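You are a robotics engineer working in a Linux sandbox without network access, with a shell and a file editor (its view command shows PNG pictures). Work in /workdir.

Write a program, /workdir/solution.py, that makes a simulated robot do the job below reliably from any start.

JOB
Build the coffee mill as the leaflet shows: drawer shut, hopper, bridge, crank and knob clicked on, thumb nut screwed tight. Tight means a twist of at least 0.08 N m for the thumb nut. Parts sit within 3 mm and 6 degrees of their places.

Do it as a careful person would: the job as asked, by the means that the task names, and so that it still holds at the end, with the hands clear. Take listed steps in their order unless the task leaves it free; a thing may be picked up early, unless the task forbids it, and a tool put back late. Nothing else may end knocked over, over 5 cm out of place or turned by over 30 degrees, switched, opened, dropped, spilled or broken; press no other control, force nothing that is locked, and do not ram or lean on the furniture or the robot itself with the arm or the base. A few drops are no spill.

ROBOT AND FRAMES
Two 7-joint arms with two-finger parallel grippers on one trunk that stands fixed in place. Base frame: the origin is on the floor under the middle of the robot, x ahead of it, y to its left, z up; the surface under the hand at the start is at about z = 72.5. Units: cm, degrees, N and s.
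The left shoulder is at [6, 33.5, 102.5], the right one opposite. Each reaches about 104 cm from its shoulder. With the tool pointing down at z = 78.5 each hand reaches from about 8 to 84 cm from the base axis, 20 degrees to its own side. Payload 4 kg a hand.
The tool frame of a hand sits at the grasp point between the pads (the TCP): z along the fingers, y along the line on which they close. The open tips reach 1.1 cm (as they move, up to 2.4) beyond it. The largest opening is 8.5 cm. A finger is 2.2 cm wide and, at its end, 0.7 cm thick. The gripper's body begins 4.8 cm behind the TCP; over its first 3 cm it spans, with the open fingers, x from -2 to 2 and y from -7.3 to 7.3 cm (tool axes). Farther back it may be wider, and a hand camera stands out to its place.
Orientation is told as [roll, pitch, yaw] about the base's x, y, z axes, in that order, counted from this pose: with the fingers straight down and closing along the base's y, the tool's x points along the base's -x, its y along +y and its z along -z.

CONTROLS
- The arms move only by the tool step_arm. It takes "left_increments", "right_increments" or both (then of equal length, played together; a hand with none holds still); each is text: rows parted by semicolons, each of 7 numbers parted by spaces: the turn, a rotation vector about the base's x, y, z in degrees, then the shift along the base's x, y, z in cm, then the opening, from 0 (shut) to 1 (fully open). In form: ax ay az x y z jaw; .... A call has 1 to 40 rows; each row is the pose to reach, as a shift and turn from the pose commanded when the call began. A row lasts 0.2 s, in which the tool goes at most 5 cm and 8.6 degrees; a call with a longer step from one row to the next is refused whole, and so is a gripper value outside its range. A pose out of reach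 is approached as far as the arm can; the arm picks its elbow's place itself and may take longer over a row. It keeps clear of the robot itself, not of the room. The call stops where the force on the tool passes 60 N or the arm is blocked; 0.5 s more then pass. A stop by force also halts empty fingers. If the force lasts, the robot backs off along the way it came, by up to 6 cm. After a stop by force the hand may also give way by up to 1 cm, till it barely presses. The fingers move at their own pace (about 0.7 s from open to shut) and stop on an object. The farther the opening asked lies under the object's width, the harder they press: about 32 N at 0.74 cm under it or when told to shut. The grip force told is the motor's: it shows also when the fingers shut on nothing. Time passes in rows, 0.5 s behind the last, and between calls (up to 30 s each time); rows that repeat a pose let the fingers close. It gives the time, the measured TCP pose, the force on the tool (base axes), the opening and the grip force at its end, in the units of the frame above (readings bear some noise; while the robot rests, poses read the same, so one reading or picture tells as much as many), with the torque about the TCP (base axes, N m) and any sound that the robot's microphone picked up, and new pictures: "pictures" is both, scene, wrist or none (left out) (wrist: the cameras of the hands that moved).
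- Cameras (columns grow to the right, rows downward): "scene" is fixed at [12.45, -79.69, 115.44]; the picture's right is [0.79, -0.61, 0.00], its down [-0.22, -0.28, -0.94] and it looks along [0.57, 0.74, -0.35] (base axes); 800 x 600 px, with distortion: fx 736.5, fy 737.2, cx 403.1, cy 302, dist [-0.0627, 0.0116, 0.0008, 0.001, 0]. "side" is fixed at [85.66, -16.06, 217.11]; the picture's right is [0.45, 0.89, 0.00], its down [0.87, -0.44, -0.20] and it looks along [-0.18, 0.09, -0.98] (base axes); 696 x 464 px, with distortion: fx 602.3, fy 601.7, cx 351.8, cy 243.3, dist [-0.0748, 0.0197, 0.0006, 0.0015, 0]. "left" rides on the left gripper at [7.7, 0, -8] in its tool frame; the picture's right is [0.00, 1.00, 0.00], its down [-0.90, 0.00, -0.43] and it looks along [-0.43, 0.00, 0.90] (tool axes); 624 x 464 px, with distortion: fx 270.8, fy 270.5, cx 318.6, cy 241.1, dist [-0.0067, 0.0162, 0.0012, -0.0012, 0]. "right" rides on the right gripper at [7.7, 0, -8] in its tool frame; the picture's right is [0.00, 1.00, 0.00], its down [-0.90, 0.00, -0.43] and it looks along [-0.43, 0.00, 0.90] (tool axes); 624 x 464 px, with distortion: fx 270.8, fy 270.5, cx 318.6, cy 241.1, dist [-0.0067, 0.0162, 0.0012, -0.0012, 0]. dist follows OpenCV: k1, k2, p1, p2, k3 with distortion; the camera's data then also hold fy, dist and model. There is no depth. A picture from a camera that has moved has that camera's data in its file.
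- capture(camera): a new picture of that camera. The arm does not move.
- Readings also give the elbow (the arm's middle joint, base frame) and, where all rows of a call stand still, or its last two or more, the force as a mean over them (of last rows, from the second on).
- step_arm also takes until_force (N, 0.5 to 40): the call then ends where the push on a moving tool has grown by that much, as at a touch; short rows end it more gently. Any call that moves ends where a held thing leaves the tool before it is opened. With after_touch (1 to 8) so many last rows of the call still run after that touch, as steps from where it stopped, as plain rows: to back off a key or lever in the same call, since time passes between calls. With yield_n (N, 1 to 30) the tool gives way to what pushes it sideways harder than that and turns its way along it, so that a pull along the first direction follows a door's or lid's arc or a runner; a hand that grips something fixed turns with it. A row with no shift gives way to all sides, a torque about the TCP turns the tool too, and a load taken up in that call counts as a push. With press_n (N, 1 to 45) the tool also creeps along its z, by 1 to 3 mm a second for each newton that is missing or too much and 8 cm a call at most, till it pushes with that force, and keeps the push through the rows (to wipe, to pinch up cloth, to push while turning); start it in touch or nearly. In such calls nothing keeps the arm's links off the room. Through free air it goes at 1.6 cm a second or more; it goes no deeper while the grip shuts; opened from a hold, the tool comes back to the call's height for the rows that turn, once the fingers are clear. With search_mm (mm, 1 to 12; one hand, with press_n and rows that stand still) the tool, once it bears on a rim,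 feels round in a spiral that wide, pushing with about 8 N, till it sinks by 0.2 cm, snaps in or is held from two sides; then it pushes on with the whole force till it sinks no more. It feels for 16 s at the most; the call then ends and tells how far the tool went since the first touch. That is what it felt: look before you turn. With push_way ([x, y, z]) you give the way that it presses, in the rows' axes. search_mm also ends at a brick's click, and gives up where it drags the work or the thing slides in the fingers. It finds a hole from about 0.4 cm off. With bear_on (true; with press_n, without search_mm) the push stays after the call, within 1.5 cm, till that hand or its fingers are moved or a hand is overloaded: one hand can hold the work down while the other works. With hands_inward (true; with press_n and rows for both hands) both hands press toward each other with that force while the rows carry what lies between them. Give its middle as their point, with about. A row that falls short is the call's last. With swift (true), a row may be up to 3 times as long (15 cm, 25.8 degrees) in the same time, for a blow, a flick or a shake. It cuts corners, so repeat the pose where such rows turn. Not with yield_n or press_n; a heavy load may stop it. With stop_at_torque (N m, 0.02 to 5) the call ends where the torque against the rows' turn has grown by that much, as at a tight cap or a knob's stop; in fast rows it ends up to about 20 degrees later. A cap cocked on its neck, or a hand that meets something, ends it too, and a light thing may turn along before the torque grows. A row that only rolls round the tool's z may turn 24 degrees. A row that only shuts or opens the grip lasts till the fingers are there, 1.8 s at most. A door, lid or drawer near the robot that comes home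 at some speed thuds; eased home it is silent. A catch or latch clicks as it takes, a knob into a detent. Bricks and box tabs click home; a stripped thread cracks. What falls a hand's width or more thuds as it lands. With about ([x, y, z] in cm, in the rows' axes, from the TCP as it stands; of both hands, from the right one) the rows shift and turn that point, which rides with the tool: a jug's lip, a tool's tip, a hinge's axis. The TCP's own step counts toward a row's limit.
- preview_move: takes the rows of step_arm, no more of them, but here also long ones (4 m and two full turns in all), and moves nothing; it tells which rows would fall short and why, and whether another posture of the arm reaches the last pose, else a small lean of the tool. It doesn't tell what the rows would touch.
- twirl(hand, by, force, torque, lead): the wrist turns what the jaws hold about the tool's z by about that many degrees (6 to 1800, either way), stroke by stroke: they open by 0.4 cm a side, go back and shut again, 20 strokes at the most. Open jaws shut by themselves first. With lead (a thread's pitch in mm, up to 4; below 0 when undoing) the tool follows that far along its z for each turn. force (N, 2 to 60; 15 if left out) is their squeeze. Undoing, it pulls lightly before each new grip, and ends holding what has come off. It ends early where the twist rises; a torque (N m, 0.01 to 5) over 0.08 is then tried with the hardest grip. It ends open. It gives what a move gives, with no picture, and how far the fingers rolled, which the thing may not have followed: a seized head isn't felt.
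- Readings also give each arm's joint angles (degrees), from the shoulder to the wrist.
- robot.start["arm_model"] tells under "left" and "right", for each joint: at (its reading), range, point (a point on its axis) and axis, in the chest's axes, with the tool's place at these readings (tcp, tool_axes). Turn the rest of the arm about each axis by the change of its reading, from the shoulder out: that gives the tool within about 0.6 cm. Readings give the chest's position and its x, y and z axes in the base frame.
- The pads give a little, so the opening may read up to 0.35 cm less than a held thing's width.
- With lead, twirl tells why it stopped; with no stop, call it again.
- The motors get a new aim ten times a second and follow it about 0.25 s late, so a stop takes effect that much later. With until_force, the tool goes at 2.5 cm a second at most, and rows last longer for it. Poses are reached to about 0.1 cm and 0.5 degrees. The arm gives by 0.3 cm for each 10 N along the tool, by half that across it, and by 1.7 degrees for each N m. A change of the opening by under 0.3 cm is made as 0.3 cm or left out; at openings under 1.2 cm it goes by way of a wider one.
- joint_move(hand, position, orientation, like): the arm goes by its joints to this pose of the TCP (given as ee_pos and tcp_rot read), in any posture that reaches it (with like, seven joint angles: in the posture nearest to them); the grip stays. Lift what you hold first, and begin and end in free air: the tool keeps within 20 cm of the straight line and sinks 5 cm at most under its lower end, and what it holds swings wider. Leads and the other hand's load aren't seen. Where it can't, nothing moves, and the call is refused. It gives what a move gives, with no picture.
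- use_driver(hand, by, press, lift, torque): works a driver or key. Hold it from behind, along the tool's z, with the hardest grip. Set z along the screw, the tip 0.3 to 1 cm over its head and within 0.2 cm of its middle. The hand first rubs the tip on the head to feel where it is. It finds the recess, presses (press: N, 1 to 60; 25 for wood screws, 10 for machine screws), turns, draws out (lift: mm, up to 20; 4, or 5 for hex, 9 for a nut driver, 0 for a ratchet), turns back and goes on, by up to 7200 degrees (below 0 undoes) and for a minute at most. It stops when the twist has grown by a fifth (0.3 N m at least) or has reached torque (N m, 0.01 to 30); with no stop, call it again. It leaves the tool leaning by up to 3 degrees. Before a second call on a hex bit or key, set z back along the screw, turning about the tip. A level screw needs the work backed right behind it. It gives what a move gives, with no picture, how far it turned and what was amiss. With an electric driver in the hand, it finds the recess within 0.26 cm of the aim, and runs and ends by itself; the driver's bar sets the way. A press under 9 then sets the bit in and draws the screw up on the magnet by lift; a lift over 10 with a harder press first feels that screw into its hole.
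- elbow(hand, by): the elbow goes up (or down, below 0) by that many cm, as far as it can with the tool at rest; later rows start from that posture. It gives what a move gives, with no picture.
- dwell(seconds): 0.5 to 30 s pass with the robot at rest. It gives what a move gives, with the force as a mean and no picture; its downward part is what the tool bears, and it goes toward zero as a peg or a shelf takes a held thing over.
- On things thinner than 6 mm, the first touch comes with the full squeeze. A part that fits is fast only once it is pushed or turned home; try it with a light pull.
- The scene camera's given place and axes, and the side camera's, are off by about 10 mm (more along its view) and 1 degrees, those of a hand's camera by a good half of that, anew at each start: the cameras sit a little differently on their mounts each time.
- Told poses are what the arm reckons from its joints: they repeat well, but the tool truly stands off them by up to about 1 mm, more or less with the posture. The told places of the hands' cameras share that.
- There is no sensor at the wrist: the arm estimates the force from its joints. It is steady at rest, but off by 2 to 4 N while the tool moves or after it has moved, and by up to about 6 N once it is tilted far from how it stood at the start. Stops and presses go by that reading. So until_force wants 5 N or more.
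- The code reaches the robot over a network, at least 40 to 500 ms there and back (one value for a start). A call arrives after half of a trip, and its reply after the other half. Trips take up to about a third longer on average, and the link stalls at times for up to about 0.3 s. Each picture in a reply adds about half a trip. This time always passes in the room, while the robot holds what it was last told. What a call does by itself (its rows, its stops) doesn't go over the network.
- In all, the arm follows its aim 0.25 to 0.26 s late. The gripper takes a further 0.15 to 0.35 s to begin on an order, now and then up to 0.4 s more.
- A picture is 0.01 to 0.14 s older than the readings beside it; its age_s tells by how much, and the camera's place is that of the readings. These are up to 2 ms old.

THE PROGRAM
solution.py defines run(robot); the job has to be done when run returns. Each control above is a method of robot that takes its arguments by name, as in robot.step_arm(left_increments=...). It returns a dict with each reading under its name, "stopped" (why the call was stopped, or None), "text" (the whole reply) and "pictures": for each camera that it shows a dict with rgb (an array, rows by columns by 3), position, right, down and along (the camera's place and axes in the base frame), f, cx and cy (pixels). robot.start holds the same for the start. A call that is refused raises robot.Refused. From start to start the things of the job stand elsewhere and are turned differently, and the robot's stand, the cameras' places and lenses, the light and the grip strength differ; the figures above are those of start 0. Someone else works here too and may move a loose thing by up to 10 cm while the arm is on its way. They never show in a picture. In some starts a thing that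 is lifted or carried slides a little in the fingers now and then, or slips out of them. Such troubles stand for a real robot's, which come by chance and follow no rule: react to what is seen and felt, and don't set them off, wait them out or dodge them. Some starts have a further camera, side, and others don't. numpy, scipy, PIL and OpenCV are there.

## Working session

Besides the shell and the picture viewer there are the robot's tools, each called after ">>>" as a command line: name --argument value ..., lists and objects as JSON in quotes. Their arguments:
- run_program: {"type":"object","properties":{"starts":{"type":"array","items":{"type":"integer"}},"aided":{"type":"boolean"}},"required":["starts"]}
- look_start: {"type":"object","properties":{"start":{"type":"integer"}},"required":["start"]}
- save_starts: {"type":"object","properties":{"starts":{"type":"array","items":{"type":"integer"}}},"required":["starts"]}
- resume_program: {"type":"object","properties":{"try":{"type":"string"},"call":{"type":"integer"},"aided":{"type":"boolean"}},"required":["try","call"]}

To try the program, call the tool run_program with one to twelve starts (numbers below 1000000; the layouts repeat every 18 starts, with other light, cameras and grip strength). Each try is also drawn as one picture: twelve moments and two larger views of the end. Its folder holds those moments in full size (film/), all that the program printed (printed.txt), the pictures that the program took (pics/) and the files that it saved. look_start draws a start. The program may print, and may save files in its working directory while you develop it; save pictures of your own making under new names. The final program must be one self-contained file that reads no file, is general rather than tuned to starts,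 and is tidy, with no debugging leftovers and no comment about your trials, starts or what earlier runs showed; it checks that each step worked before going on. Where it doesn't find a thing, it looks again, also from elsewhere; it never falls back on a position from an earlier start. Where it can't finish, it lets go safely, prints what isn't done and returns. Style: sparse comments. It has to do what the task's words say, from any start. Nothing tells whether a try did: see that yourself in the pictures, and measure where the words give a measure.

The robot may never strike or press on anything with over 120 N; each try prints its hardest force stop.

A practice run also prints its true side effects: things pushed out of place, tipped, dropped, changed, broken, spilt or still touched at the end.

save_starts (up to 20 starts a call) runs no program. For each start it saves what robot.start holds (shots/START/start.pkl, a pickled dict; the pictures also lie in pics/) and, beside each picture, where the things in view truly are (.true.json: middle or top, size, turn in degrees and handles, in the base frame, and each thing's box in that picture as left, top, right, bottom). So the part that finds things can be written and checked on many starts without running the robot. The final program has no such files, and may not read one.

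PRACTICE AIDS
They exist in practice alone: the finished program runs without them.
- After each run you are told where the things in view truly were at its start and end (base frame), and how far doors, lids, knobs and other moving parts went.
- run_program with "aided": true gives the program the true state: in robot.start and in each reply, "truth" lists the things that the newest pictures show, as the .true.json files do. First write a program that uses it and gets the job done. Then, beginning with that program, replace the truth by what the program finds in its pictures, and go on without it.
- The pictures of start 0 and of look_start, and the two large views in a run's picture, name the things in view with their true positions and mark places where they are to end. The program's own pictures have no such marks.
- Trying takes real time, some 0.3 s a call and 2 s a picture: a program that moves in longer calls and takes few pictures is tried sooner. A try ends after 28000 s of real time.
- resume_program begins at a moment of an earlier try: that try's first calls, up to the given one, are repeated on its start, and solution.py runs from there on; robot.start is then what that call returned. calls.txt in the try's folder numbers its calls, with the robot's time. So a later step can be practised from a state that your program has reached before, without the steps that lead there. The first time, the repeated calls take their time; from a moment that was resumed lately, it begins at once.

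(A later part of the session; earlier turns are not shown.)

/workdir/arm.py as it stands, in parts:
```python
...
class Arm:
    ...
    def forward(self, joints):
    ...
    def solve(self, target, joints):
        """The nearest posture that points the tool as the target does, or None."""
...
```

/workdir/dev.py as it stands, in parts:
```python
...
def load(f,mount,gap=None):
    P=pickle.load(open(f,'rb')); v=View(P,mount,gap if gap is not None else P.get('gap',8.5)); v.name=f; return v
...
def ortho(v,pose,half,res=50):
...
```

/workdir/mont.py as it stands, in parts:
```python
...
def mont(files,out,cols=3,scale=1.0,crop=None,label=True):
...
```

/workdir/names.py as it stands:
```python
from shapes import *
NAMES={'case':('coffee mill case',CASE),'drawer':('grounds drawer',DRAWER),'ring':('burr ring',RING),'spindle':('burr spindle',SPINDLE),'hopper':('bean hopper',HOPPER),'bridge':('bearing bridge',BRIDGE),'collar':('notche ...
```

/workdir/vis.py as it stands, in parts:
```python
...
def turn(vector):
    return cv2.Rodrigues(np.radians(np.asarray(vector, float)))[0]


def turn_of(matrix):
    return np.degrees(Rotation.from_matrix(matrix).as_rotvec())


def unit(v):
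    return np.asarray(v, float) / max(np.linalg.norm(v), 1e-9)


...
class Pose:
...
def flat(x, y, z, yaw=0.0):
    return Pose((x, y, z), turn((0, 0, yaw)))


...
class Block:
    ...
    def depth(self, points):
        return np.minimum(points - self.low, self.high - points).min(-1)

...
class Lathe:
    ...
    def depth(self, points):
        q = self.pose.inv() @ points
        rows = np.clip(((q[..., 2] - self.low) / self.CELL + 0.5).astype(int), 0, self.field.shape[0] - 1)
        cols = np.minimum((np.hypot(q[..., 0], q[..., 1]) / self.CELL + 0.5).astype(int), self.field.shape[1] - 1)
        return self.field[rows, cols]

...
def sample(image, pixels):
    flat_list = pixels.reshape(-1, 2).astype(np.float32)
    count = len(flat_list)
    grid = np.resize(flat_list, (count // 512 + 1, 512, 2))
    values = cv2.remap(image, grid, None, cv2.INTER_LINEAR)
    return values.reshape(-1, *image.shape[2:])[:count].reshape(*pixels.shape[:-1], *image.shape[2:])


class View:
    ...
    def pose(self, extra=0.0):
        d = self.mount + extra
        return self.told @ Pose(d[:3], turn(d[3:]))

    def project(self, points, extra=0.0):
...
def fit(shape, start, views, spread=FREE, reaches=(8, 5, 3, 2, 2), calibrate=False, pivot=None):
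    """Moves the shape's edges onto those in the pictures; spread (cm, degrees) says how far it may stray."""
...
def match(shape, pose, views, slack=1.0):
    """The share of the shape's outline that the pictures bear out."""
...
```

View /workdir/v/m.png

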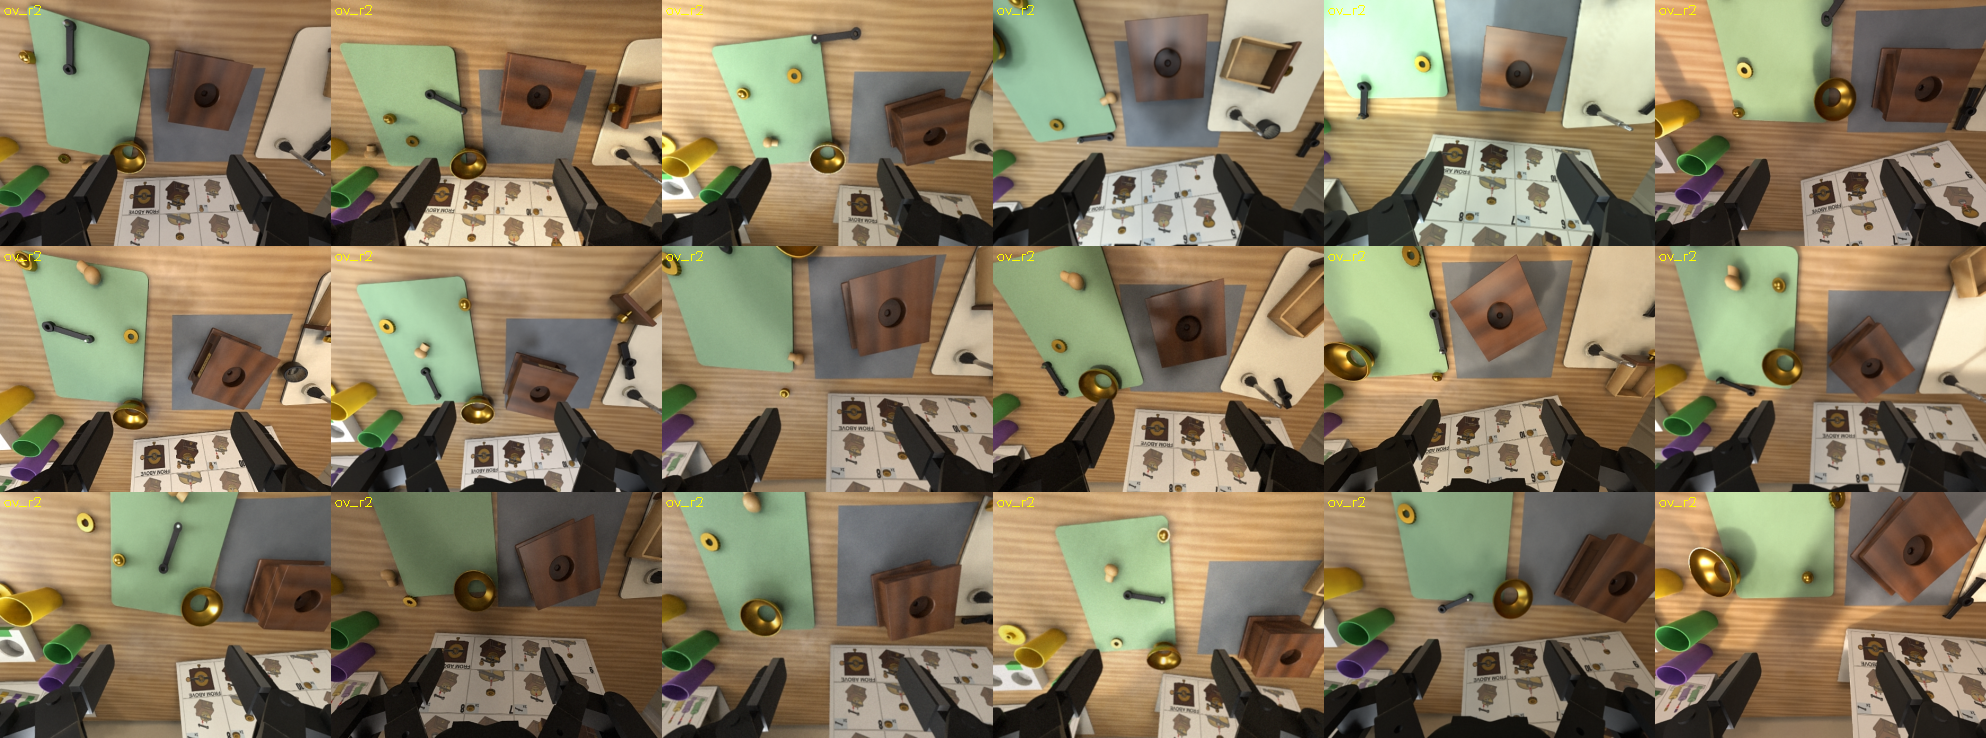

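```bash
cd /workdir && cat > ovdata.py <<'EOF'
from dev import *
from names import *
def data(s):
    D=pickle.load(open(f'ov/{s}/data.pkl','rb'))
    D['views']=[load(f'ov/{s}/ov_{h}{k}.pkl',D['m'+h]) for h in 'lr' for k in range(4)]
    return D
def from_truth(n,t,V):
    S=NAMES[n][1]; best=None
    for a in (range(0,360,45) if t['tilt']>0 else [0]):
        R=turn(t['tilt']*np.array([np.cos(np.radians(a)),np.sin(np.radians(a)),0]))@turn((0,0,t['yaw']))
        p=Pose(np.array(t['centre'])-R@S.middle,R)
        p=fit(S,p,V,(.3,.3,.1,5,5,10) if t['tilt'] else (.3,.3,.1,.02,.02,2),(4,3,2,2))
        s=match(S,p,V)
        if best is None or s>best[0]: best=(s,p)
    return best[::-1]
if __name__=='__main__':
    G={}
    for s in range(36,54):
        D=data(s); V=D['views']; G[s]={}
        for n in NAMES:
            G[s][n]=from_truth(n,D['T'][NAMES[n][0]],V)
        print(s,' '.join(f"{n} {m:.2f}" for n,(p,m) in G[s].items()),'f',V[0].focal[0],V[4].focal[0],flush=True)
        G[s]['T']=D['T']
    pickle.dump(G,open('ov/ref.pkl','wb'))
EOF
time python ovdata.py
python - <<'EOF'
import pickle
G=pickle.load(open('/workdir/ov/ref.pkl','rb'))
for s in G:
    T=G[s]['T']; print(s,[(k[:14],T[k]['centre'],T[k]['yaw']) for k in T if 'leaflet' in k or 'mat' in k], 'tilts',[T[k]['tilt'] for k in T if T[k]['tilt']>0])
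print(list(G[36]['T']), G[36]['T']['cream prep board'],G[36]['T']['green prep board'])
EOF
```

```text
36 case 0.49 drawer 0.57 ring 0.57 spindle 0.59 hopper 0.58 bridge 0.58 collar 0.74 crank 0.69 nut 0.63 knob 0.41 f 270.8 270.8
37 case 0.53 drawer 0.47 ring 0.53 spindle 0.56 hopper 0.48 bridge 0.51 collar 0.63 crank 0.43 nut 0.49 knob 0.37 f 270.8 270.8
38 case 0.55 drawer 0.49 ring 0.69 spindle 0.64 hopper 0.61 bridge 0.58 collar 0.68 crank 0.58 nut 0.64 knob 0.46 f 270.8 270.8
39 case 0.57 drawer 0.56 ring 0.67 spindle 0.63 hopper 0.64 bridge 0.52 collar 0.70 crank 0.57 nut 0.76 knob 0.36 f 270.8 270.8
40 case 0.56 drawer 0.60 ring 0.71 spindle 0.66 hopper 0.66 bridge 0.61 collar 0.67 crank 0.69 nut 0.61 knob 0.42 f 270.8 270.8
41 case 0.52 drawer 0.48 ring 0.51 spindle 0.58 hopper 0.59 bridge 0.47 collar 0.66 crank 0.61 nut 0.54 knob 0.65 f 270.8 270.8
42 case 0.64 drawer 0.57 ring 0.61 spindle 0.65 hopper 0.69 bridge 0.53 collar 0.79 crank 0.68 nut 0.77 knob 0.54 f 270.8 270.8
43 case 0.44 drawer 0.50 ring 0.68 spindle 0.53 hopper 0.48 bridge 0.47 collar 0.57 crank 0.60 nut 0.49 knob 0.47 f 270.8 270.8
44 case 0.56 drawer 0.62 ring 0.73 spindle 0.67 hopper 0.58 bridge 0.64 collar 0.79 crank 0.67 nut 0.61 knob 0.42 f 270.8 270.8
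45 case 0.56 drawer 0.54 ring 0.58 spindle 0.63 hopper 0.68 bridge 0.53 collar 0.75 crank 0.68 nut 0.76 knob 0.49 f 270.8 270.8
46 case 0.53 drawer 0.67 ring 0.74 spindle 0.69 hopper 0.65 bridge 0.63 collar 0.67 crank 0.49 nut 0.54 knob 0.51 f 270.8 270.8
47 case 0.54 drawer 0.58 ring 0.77 spindle 0.57 hopper 0.62 bridge 0.61 collar 0.72 crank 0.60 nut 0.65 knob 0.53 f 270.8 270.8
48 case 0.55 drawer 0.54 ring 0.72 spindle 0.55 hopper 0.52 bridge 0.57 collar 0.50 crank 0.59 nut 0.50 knob 0.50 f 270.8 270.8
49 case 0.51 drawer 0.45 ring 0.50 spindle 0.53 hopper 0.58 bridge 0.43 collar 0.59 crank 0.74 nut 0.56 knob 0.46 f 270.8 270.8
50 case 0.43 drawer 0.45 ring 0.59 spindle 0.44 hopper 0.49 bridge 0.44 collar 0.74 crank 0.57 nut 0.56 knob 0.53 f 270.8 270.8
51 case 0.52 drawer 0.60 ring 0.74 spindle 0.65 hopper 0.56 bridge 0.58 collar 0.55 crank 0.59 nut 0.53 knob 0.44 f 270.8 270.8
52 case 0.52 drawer 0.55 ring 0.72 spindle 0.65 hopper 0.62 bridge 0.67 collar 0.76 crank 0.62 nut 0.60 knob 0.44 f 270.8 270.8
53 case 0.46 drawer 0.47 ring 0.64 spindle 0.55 hopper 0.66 bridge 0.49 collar 0.56 crank 0.67 nut 0.59 knob 0.58 f 270.8 270.8
36 [('coffee mill le', [94.1, -4.3, 85.8], -87.0)] tilts [16, 23, 78]
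37 [('coffee mill le', [93.9, -13.6, 85.8], -92.0)] tilts [13, 78]
38 [('coffee mill le', [99.2, 11.2, 85.8], -95.0)] tilts [4, 6, 78]
39 [('coffee mill le', [90.9, -15.6, 85.8], -77.0)] tilts [99]
40 [('coffee mill le', [82.5, -8.3, 85.8], -96.0)] tilts [7, 14, 5, 6, 78]
41 [('coffee mill le', [87.7, 3.5, 85.8], -70.0)] tilts [15, 6, 78]
42 [('coffee mill le', [97.6, -1.3, 85.8], -82.0)] tilts [21, 11, 78]
43 [('coffee mill le', [99.6, -2.5, 85.8], -83.0)] tilts [6, 11, 5, 78]
44 [('coffee mill le', [83.9, 7.4, 85.8], -92.0)] tilts [14, 100]
45 [('coffee mill le', [90.9, 0.0, 85.8], -93.0)] tilts [17, 78]
46 [('coffee mill le', [88.6, -12.5, 85.8], -78.0)] tilts [7, 25, 78]
47 [('coffee mill le', [87.0, 5.9, 85.8], -90.0)] tilts [6, 78]
48 [('coffee mill le', [89.8, 12.3, 85.8], -83.0)] tilts [5, 78]
49 [('coffee mill le', [82.5, -8.3, 85.8], -93.0)] tilts [20, 5, 6, 78]
50 [('coffee mill le', [85.0, 7.7, 85.8], -91.0)] tilts [5, 24, 78]
51 [('coffee mill le', [99.3, 8.0, 85.8], -99.0)] tilts [8, 14, 5, 78]
52 [('coffee mill le', [83.9, 2.0, 85.8], -82.0)] tilts [12, 6, 33, 78]
53 [('coffee mill le', [82.0, 14.6, 85.8], -95.0)] tilts [18, 30, 14, 5, 121]
['coffee mill case', 'grounds drawer', 'burr ring', 'burr spindle', 'notched collar', 'bean hopper', 'bearing bridge', 'mill crank', 'thumb nut', 'crank knob', 'green prep board', 'cream prep board', 'coffee mill leaflet', 'yellow beaker', 'green beaker', 'yellow beaker lid'] {'name': 'cream prep board', 'centre': [62.9, 22.9, 73.4], 'size': [22.0, 30.0, 1.8], 'yaw': -91.0, 'tilt': 0, 'foot_top_z': [72.5, 74.3]} {'name': 'green prep board', 'centre': [61.5, -29.9, 72.9], 'size': [22.0, 30.0, 0.8], 'yaw': -104.0, 'tilt': 0, 'foot_top_z': [72.5, 73.3]}
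real	1m9.257s
user	1m9.186s
sys	0m0.157s
```

```bash
cd /workdir && cat > col.py <<'EOF'
from ovdata import *
G=pickle.load(open('ov/ref.pkl','rb'))
rng=np.random.default_rng(0)
C={}
def inside(S):
    p=rng.uniform(S.low,S.high,(20000,3)); return p[S.depth(p)>0.08][:150]
IN={n:inside(NAMES[n][1]) for n in NAMES}
for s in range(36,54):
    V=data(s)['views']; T=G[s]['T']
    P={n:G[s][n][0]@IN[n] for n in NAMES}
    for n in ('cream','green'):
        t=T[n+' prep board']; P[n]=flat(*t['centre'][:2],73.3,t['yaw'])@rng.uniform((-10,-14,0),(10,14,0),(200,3))
    t=T['green prep board']; P['table']=np.array(t['centre'])+rng.uniform((-18,-25,-.4),(-15,30,-.4),(200,3))
    t=T['yellow beaker'] if 'yellow beaker' in T else None
    if t: P['beaker']=np.array(t['centre'])+rng.uniform(-2,2,(100,3))
    for n,p in P.items():
        for v in V:
            px=v.project(p); ok=sample(v.clear,px)>0.99
            if ok.sum()>20: C.setdefault(n,[]).append((s,sample(v.smooth,px[ok])))
pickle.dump(C,open('ov/col.pkl','wb'))
ims=[]
for n in C:
    c=np.log(np.concatenate([a for s,a in C[n]])+8)
    u,v,l=c[:,0]-c[:,1],c[:,2]-c[:,1],c[:,1]
    print(n.ljust(8),*[np.percentile(a,[5,25,50,75,95]).round(2) for a in (u,v,l)])
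    im=np.zeros((300,600),np.float32)
    np.add.at(im,(np.clip(((v+1.6)/2*300).astype(int),0,299),np.clip(((u+.4)/1.4*300).astype(int),0,299)),1)
    np.add.at(im,(np.clip(((v+1.6)/2*300).astype(int),0,299),300+np.clip(((l-2.5)/3.2*300).astype(int),0,299)),1)
    im=cv2.GaussianBlur(im,(0,0),1.5); im=(255*(im/im.max())**0.4).astype(np.uint8); im=cv2.applyColorMap(im,cv2.COLORMAP_JET)
    cv2.putText(im,n,(5,20),0,.7,(255,255,255),2); im[240]=200; im[:,86]=200; im[:,300]=255; ims.append(im)
mont(ims,'v/m.png',3,0.8)
EOF
python col.py
```

```text
case     [0.13 0.27 0.35 0.41 0.5 ] [-0.51 -0.36 -0.27 -0.18 -0.06] [3.33 3.88 4.31 4.6  4.94]
drawer   [0.14 0.22 0.28 0.35 0.45] [-0.75 -0.49 -0.4  -0.31 -0.18] [3.73 4.19 4.52 4.83 5.19]
ring     [-0.    0.07  0.1   0.15  0.26] [-0.35 -0.22 -0.16 -0.12 -0.05] [3.58 3.88 4.15 4.41 4.8 ]
spindle  [0.   0.08 0.11 0.14 0.2 ] [-0.25 -0.2  -0.16 -0.12 -0.06] [3.58 3.83 4.05 4.65 5.1 ]
hopper   [0.02 0.13 0.27 0.37 0.49] [-1.55 -1.27 -1.07 -0.87 -0.51] [3.72 4.15 4.42 4.69 5.18]
bridge   [0.   0.06 0.09 0.13 0.21] [-0.23 -0.15 -0.1  -0.06  0.01] [3.27 3.6  3.84 4.08 4.4 ]
collar   [-0.    0.07  0.18  0.25  0.34] [-1.21 -0.98 -0.86 -0.66 -0.3 ] [4.21 4.75 5.05 5.35 5.56]
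crank    [-0.16 -0.06 -0.    0.04  0.15] [-0.27 -0.14 -0.06 -0.01  0.04] [3.62 4.02 4.27 4.46 4.85]
nut      [0.04 0.14 0.22 0.29 0.4 ] [-1.49 -1.22 -0.96 -0.72 -0.41] [4.21 4.52 4.77 5.08 5.38]
knob     [0.05 0.15 0.21 0.26 0.32] [-0.55 -0.47 -0.4  -0.33 -0.24] [4.42 4.8  5.06 5.28 5.47]
cream    [-0.02  0.04  0.08  0.11  0.3 ] [-0.44 -0.2  -0.16 -0.13 -0.05] [4.15 5.07 5.28 5.44 5.57]
green    [-0.23 -0.18 -0.16 -0.13  0.06] [-0.46 -0.29 -0.24 -0.21 -0.16] [4.58 5.17 5.31 5.42 5.57]
table    [0.06 0.17 0.2  0.23 0.27] [-0.41 -0.35 -0.31 -0.27 -0.21] [4.72 5.   5.13 5.25 5.4 ]
beaker   [0.15 0.24 0.28 0.32 0.39] [-1.91 -1.58 -1.49 -1.39 -0.87] [4.   4.65 4.84 4.95 5.16]
```

View /workdir/v/m.png

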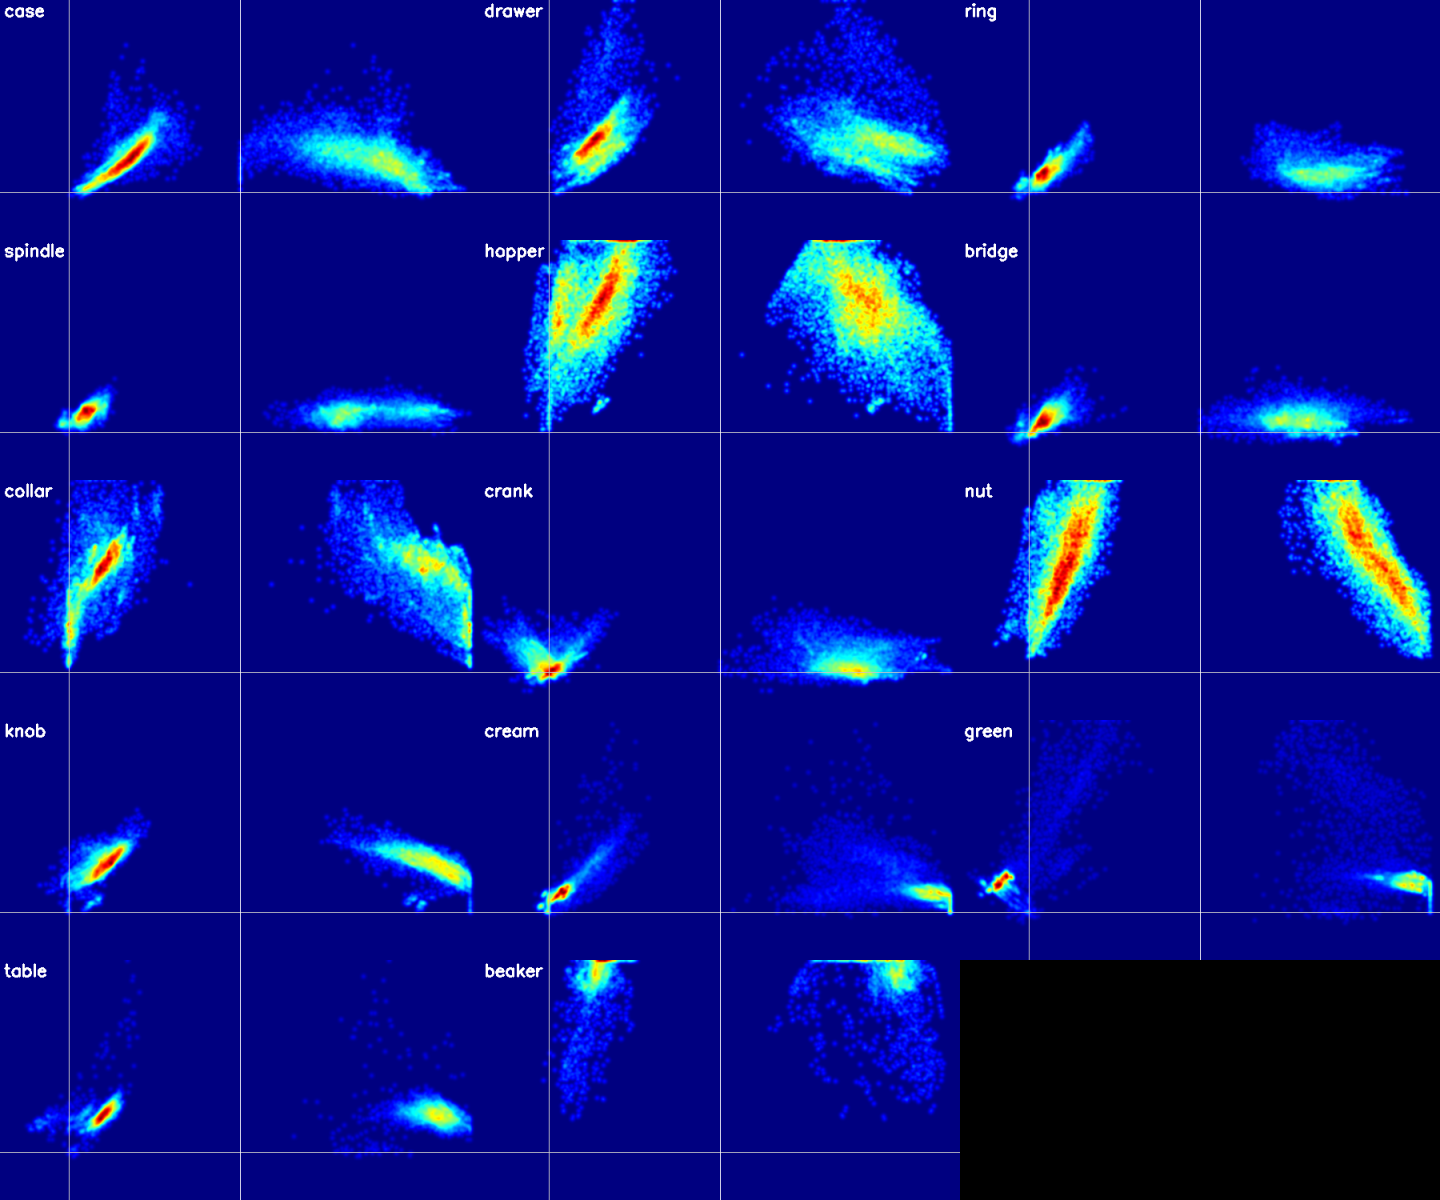

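```bash
cd /workdir && cat > t5.py <<'EOF'
import pickle,numpy as np
from arm import *
np.set_printoptions(precision=0,suppress=True,linewidth=200)
for s in (36,38):
  D=pickle.load(open(f'ov/{s}/data.pkl','rb')); st=D['start']
  chest=Pose(st['chest position'],np.array(st['chest axes']).T)
  for h in ('left','right'):
    A=Arm(st['arm_model'][h],chest); prev=np.array(st[h+'_joint angles']); print(s,h,prev,A.roll_sense)
    for r in D['log']:
        j=np.array(r[h+'_joint angles'])
        if np.abs(j-prev).max()<1: continue
        P=Pose(r[h+'_ee_pos'],Rotation.from_euler('xyz',r[h+'_tcp_rot'],degrees=True).as_matrix()@TOOL_DOWN)
        f=A.forward(j)[0]; q=A.solve(P,prev)
        print('  ',P.p,np.array(r[h+'_tcp_rot']),j,'fk %.1f %.1f'%(np.linalg.norm(f.p-P.p),np.linalg.norm(turn_of(f.R@P.R.T))),'ik-j',None if q is None else q-j,np.array(r[h+'_elbow']),(r['stopped'] or '')[:30],'reach' in r['text'])
        prev=j
EOF
python t5.py
```

```text
36 left [ -8.  32. -48.  74.  23.  83. 142.] 1.0
   [ 38.  38. 106.] [-0. -0.  0.] [-74.  12. -76. 100.  12.  77. 176.] fk 0.1 0.1 ik-j [  16.   -6.   23.    0.   -7.   -1. -351.] [  7.  41. 144.]  False
   [42. 36. 98.] [-0.  0.  0.] [-55.  26. -70. 105.  27.  68. 156.] fk 0.1 0.1 ik-j [ 2. -3.  5. -0. -3. -1.  3.] [ 15.  48. 140.]  False
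   [58. 36. 98.] [-0.  0.  0.] [-32.  43. -58.  74.  36.  81. 156.] fk 0.1 0.1 ik-j [ 0. -0.  0.  0.  0. -0. -0.] [ 30.  49. 133.]  False
   [60. 12. 98.] [ 0. -0. -0.] [  0.  49. -52.  60.  37.  86. 137.] fk 0.1 0.1 ik-j [-0.  0. -1. -0.  1.  0. -0.] [ 37.  34. 131.]  False
   [42. 12. 98.] [ 0. -0. -0.] [-10.  31. -62.  96.  29.  71. 122.] fk 0.1 0.1 ik-j [ 1. -1.  1. -0. -1. -0.  1.] [ 27.  37. 139.]  False
   [54. -6. 90.] [  0. -20.   0.] [ 24.  47. -42.  79.  54.  61. 100.] fk 0.1 0.2 ik-j [-0.  0. -1.  0.  1.  0. -0.] [ 34.  22. 132.]  False
   [59. -6. 87.] [-0. -0. -0.] [ 22.  64. -47.  46.  41.  82. 126.] fk 0.1 0.1 ik-j [-0.  0. -0. -0.  0. -0. -0.] [ 41.  20. 122.]  False
   [58. -8. 94.] [ 0. -0. 90.] [ 30.  60. -34.  32.  29.  93.  43.] fk 0.1 0.1 ik-j [ -2.   2. -13.   0.  11.   2.  -3.] [ 38.  15. 124.]  False
   [58. -3. 88.] [ 0. 22. 90.] [  1.  56. -52.  71.  28.  55.  44.] fk 0.1 0.1 ik-j [ 2. -2.  7.  0. -7. -2.  5.] [ 41.  33. 126.]  False
   [58. -6. 87.] [ -0.   0. 180.] [ 30.  56. -19.  51.  17.  75. -45.] fk 0.1 0.1 ik-j [ -6.   4. -20.  -0.  17.   4.  -8.] [ 37.  16. 126.]  False
   [58. -6. 95.] [  0.   0. 180.] [ 31.  53. -19.  42.  15.  86. -43.] fk 0.1 0.1 ik-j [-0.  0. -1. -0.  0.  0. -0.] [ 35.  16. 128.]  False
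   [ 38.  38. 106.] [ 0. -0. -0.] [-76.  25. -93. 100.  25.  82. 159.] fk 0.0 0.0 ik-j [  53.  -22.   78.    1.  -24.   -6. -331.] [  9.  50. 141.]  False
36 right [-16.  30. -51.  82.  24.  79. 144.] -1.0
   [ 38. -38. 106.] [ 0. -0.  0.] [-73.  12. -75. 100.  12.  77. 176.] fk 0.1 0.2 ik-j [  11.   -5.   17.    0.   -6.   -1. -353.] [  7. -41. 144.]  False
   [ 42. -36.  98.] [0. 0. 0.] [-55.  26. -70. 105.  26.  68. 156.] fk 0.1 0.1 ik-j [ 2. -2.  5.  0. -3. -1.  4.] [ 15. -48. 141.]  False
   [ 58. -36.  98.] [0. 0. 0.] [-32.  43. -58.  74.  36.  81. 156.] fk 0.0 0.0 ik-j [ 0. -0.  0.  0. -0. -0.  0.] [ 30. -49. 134.]  False
   [ 60. -12.  98.] [ 0. -0.  0.] [  0.  49. -52.  59.  37.  86. 137.] fk 0.1 0.1 ik-j [-0.  0. -1.  0.  1.  0. -0.] [ 37. -34. 130.]  False
   [ 42. -12.  98.] [-0.  0. -0.] [-10.  31. -61.  96.  28.  71. 122.] fk 0.0 0.1 ik-j [ 0. -1.  1.  0. -1. -0.  1.] [ 27. -37. 139.]  False
   [54. -5. 90.] [  0. -20.  -0.] [  9.  39. -44.  96.  54.  51. 103.] fk 0.0 0.1 ik-j [-0.  0. -0.  0.  0.  0. -0.] [ 32. -30. 135.]  False
   [59. -6. 87.] [ 0. -0.  0.] [  6.  56. -49.  65.  41.  74. 128.] fk 0.0 0.0 ik-j [-0.  0. -0.  0.  0.  0. -0.] [ 41. -30. 126.]  False
   [59. -3. 94.] [  0.   0. -90.] [ 17.  49. -31.  57.  23.  80.  47.] fk 0.0 0.0 ik-j [ -6.   5. -19.  -0.  15.   4.  -8.] [ 36. -24. 130.]  False
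   [58. -8. 88.] [ -0.  22. -90.] [ -9.  49. -43.  81.  13.  52.  62.] fk 0.1 0.1 ik-j [ 0. -0.  0.  0. -0. -0.  0.] [ 37. -39. 130.]  False
   [58. -6. 87.] [   0.    0. -180.] [ 25.  46.  -6.  70.   5.  64. -31.] fk 0.1 0.1 ik-j [-11.   3. -22.  -0.  18.   3. -12.] [ 34. -21. 132.]  False
   [58. -6. 95.] [   0.    0. -180.] [ 25.  42.  -6.  62.   4.  76. -30.] fk 0.0 0.1 ik-j [-0.  0. -0. -0.  0.  0. -0.] [ 32. -22. 134.]  False
   [ 38. -38. 106.] [-0. -0. -0.] [-74.  13. -78. 100.  13.  77. 174.] fk 0.0 0.1 ik-j [  66.  -11.   79.    2.  -13.   -1. -345.] [  7. -42. 144.]  False
38 left [-14.  23. -39.  85.  15.  77. 154.] 1.0
   [ 38.  38. 106.] [ 0. -0.  0.] [-73.  12. -75. 100.  12.  77. 175.] fk 0.1 0.1 ik-j [  30.   -8.   39.    1.   -9.   -1. -349.] [  7.  41. 144.]  False
   [42. 36. 98.] [0. 0. 0.] [-55.  26. -70. 105.  27.  68. 156.] fk 0.0 0.1 ik-j [ 2. -2.  5. -0. -3. -1.  3.] [ 16.  48. 141.]  False
   [58. 36. 98.] [0. 0. 0.] [-32.  44. -58.  74.  36.  81. 156.] fk 0.0 0.1 ik-j [ 0. -0.  0. -0. -0.  0.  0.] [ 30.  49. 133.]  False
   [60. 12. 98.] [0. 0. 0.] [  0.  49. -52.  59.  37.  86. 137.] fk 0.0 0.1 ik-j [-0.  0. -1.  0.  1.  0. -0.] [ 37.  34. 130.]  False
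   [42. 12. 98.] [ 0. -0.  0.] [-10.  30. -61.  96.  28.  71. 122.] fk 0.0 0.1 ik-j [ 0. -0.  1. -0. -1. -0.  1.] [ 26.  37. 139.]  False
   [62.  9. 90.] [  0. -20.   0.] [  2.  45. -45.  86.  55.  53. 114.] fk 0.0 0.2 ik-j [-0.  0. -0.  0. -0.  0. -0.] [ 35.  32. 133.]  False
   [67.  9. 87.] [0. 0. 0.] [  6.  63. -48.  48.  42.  82. 140.] fk 0.0 0.1 ik-j [-0.  0. -0.  0.  0.  0. -0.] [ 43.  30. 122.]  False
   [66.  6. 94.] [ 0.  0. 90.] [ 14.  58. -34.  38.  28.  90.  55.] fk 0.1 0.1 ik-j [ -3.   3. -14.  -0.  12.   3.  -4.] [ 40.  25. 125.]  False
   [66. 12. 88.] [-0. 22. 90.] [-10.  57. -45.  64.  18.  63.  66.] fk 0.1 0.1 ik-j [-0. -0. -0.  0.  0.  0. -0.] [ 40.  40. 126.]  False
   [65.  9. 87.] [ -0.   0. 180.] [ 17.  54. -12.  54.  11.  73. -28.] fk 0.0 0.1 ik-j [ -7.   3. -20.  -1.  17.   3.  -9.] [ 39.  24. 127.]  False
   [65.  9. 95.] [  0.   0. 180.] [ 18.  51. -12.  46.  10.  84. -26.] fk 0.0 0.1 ik-j [-0. -0. -0.  0.  0. -0. -0.] [ 37.  24. 129.]  False
   [ 38.  38. 106.] [ 0. -0. -0.] [-75.  14. -80. 100.  14.  77. 173.] fk 0.0 0.1 ik-j [  56.  -11.   70.    1.  -14.   -2. -344.] [  7.  43. 143.]  False
38 right [ 12.  21. -28.  78.  10.  83. 141.] -1.0
   [ 38. -38. 106.] [ 0. -0.  0.] [-73.  12. -76. 100.  12.  77. 175.] fk 0.1 0.0 ik-j [  49.   -9.   60.    1.  -11.   -1. -347.] [  7. -41. 144.]  False
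   [ 42. -36.  98.] [0. 0. 0.] [-55.  26. -70. 105.  26.  68. 156.] fk 0.0 0.0 ik-j [ 2. -2.  5. -0. -3. -1.  3.] [ 16. -48. 141.]  False
   [ 58. -36.  98.] [0. 0. 0.] [-32.  43. -58.  74.  36.  81. 157.] fk 0.1 0.2 ik-j [-0.  0.  0.  0. -0. -0. -0.] [ 30. -49. 134.]  False
   [ 60. -12.  98.] [0. 0. 0.] [  0.  49. -52.  60.  36.  86. 137.] fk 0.0 0.1 ik-j [-0.  0. -1. -0.  1.  0. -0.] [ 37. -34. 131.]  False
   [ 42. -12.  98.] [ 0. -0.  0.] [-10.  30. -61.  96.  28.  71. 122.] fk 0.0 0.1 ik-j [ 0. -0.  1.  0. -1. -0.  1.] [ 26. -38. 139.]  False
   [62.  9. 90.] [  0. -20.   0.] [ 27.  56. -41.  59.  53.  67. 111.] fk 0.0 0.1 ik-j [-0.  0. -1. -0.  1.  0. -0.] [ 37. -18. 126.]  False
   [66.  9. 88.] [ 0. -3.  0.] [ 35.  77. -44.   4.  45.  97. 143.] fk 0.1 0.1 ik-j [-1. -1. -1.  4.  0. -2. -2.] [ 40. -10. 113.]  True
   [66.  9. 88.] [ 1. -3. -7.] [ 35.  77. -43.   3.  44.  98. 136.] fk 0.0 0.1 ik-j [-0. -0. -0.  1.  0. -1. -1.] [ 40. -10. 112.]  True
   [66.  6. 88.] [  0.  22. -90.] [ 11.  64. -47.  46.  24.  68.  52.] fk 0.0 0.1 ik-j [ -2.   3. -10.  -0.  10.   2.  -4.] [ 43. -27. 121.]  False
   [65.  9. 87.] [  -0.    1. -179.] [ 35.  77. -18.   2.  18. 100. -34.] fk 0.1 0.1 ik-j [ -1.  -1. -16.   5.  15.  -2.  -2.] [ 40. -10. 112.]  False
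   [65.  9. 89.] [  -1.    1. -178.] [ 35.  76. -16.   2.  16. 101. -34.] fk 0.1 0.1 ik-j [-0.  0. -2. -0.  2.  0. -0.] [ 40. -10. 113.]  True
   [ 38. -38. 106.] [-0. -0.  0.] [-76.  24. -92. 100.  24.  82. 160.] fk 0.0 0.1 ik-j [  53.  -21.   77.    1.  -23.   -6. -332.] [  9. -49. 141.]  False
```

```bash
cd /workdir && cat > t6.py <<'EOF'
from ovdata import *
G=pickle.load(open('ov/ref.pkl','rb'))
ims=[]
for s in (40,43,47):
    D=data(s); case=G[s]['case'][0]
    face=case@Pose((0,-5.92,5),turn((90,0,0)))
    V=D['views']; v=max(V,key=lambda v:(unit(v.pose().p-face.p)@face.R[:,2])*(sample(v.clear,v.project(face.p[None]))[0]))
    ims.append(ortho(v,face,6,40))
for f in ('runs/023_start11/knob_hold.pkl','runs/022_start11/knob_hold.pkl'):
    pass
mont(ims,'v/m.png',3)
EOF
python t6.py; ls runs/0{17,18,19,20,21,22,23}_start11/*.pkl | tr '\n' ' '
```

```text
runs/017_start11/cal_l0.pkl runs/017_start11/cal_l1.pkl runs/017_start11/cal_l2.pkl runs/017_start11/cal_l3.pkl runs/017_start11/cal_l4.pkl runs/017_start11/cal_r0.pkl runs/017_start11/cal_r1.pkl runs/017_start11/cal_r2.pkl runs/017_start11/cal_r3.pkl runs/017_start11/cal_r4.pkl runs/017_start11/case_0.pkl runs/017_start11/case_1.pkl runs/017_start11/ring_0.pkl runs/017_start11/ring_1.pkl runs/017_start11/ring_hold.pkl runs/017_start11/ring_side.pkl runs/017_start11/ring_w0.pkl runs/017_start11/ring_w1.pkl runs/017_start11/ring_w2.pkl runs/017_start11/ringin_0.pkl runs/017_start11/spindle_0.pkl runs/017_start11/spindle_1.pkl runs/017_start11/spindle_2.pkl runs/017_start11/spindle_hold.pkl runs/017_start11/spindle_side.pkl runs/017_start11/spindle_w0.pkl runs/017_start11/spindle_w1.pkl runs/017_start11/spindle_w2.pkl runs/018_start11/axis_0.pkl runs/018_start11/axis_1.pkl runs/018_start11/hopper_0.pkl runs/018_start11/hopper_1.pkl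 runs/018_start11/hopper_hold.pkl runs/018_start11/hopper_side.pkl runs/018_start11/hopper_w0.pkl runs/018_start11/hopper_w1.pkl runs/018_start11/hopper_w2.pkl runs/018_start11/hopper_w3.pkl runs/018_start11/hopper_w4.pkl runs/018_start11/hopper_w5.pkl runs/019_start11/axis2_0.pkl runs/019_start11/axis2_1.pkl runs/019_start11/axis_0.pkl runs/019_start11/axis_1.pkl runs/019_start11/bridge_0.pkl runs/019_start11/bridge_1.pkl runs/019_start11/bridge_hold.pkl runs/019_start11/bridge_side.pkl runs/019_start11/bridge_w0.pkl runs/019_start11/bridge_w11.6.pkl runs/019_start11/bridge_w12.5.pkl runs/019_start11/bridge_w16.pkl runs/019_start11/bridge_w2.pkl runs/019_start11/bridge_w3.pkl runs/019_start11/collar_0.pkl runs/019_start11/collar_1.pkl runs/019_start11/collar_hold.pkl runs/019_start11/collar_side.pkl runs/019_start11/collar_w0.pkl runs/019_start11/collar_w16.pkl runs/019_start11/collar_w2.pkl runs/019_start11/collar_w3.pkl runs/020_start11/axis3_0.pkl runs/020_start11/axis3_1.pkl runs/020_start11/axis4_0.pkl runs/020_start11/axis4_1.pkl runs/020_start11/crank_0.pkl runs/020_start11/crank_1.pkl runs/020_start11/crank_hold.pkl runs/020_start11/crank_side.pkl runs/020_start11/crank_w0.pkl runs/020_start11/crank_w1.pkl runs/020_start11/crank_w2.pkl runs/020_start11/crank_w3.pkl runs/020_start11/pressed.pkl runs/021_start11/nut_0.pkl runs/021_start11/nut_1.pkl runs/021_start11/nut_below.pkl runs/021_start11/nut_hold.pkl runs/021_start11/nut_side.pkl runs/021_start11/nut_w1.pkl runs/021_start11/nut_w2.pkl runs/021_start11/nut_w3.pkl runs/021_start11/nut_w4.pkl runs/021_start11/pressed.pkl runs/022_start11/above.pkl runs/022_start11/nut_rest.pkl runs/022_start11/nut_w2.pkl runs/022_start11/nut_w3.pkl runs/022_start11/nut_w4.pkl runs/022_start11/stop.pkl runs/023_start11/knob_0.pkl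 runs/023_start11/knob_1.pkl runs/023_start11/knob_2.pkl runs/023_start11/knob_hold.pkl runs/023_start11/knob_hold0.pkl runs/023_start11/knob_side.pkl runs/023_start11/knob_w0.pkl runs/023_start11/knob_w1.pkl runs/023_start11/knob_w2.pkl runs/023_start11/knob_w3.pkl runs/023_start11/knob_w4.pkl runs/023_start11/pin_0.pkl runs/023_start11/pin_1.pkl 
```

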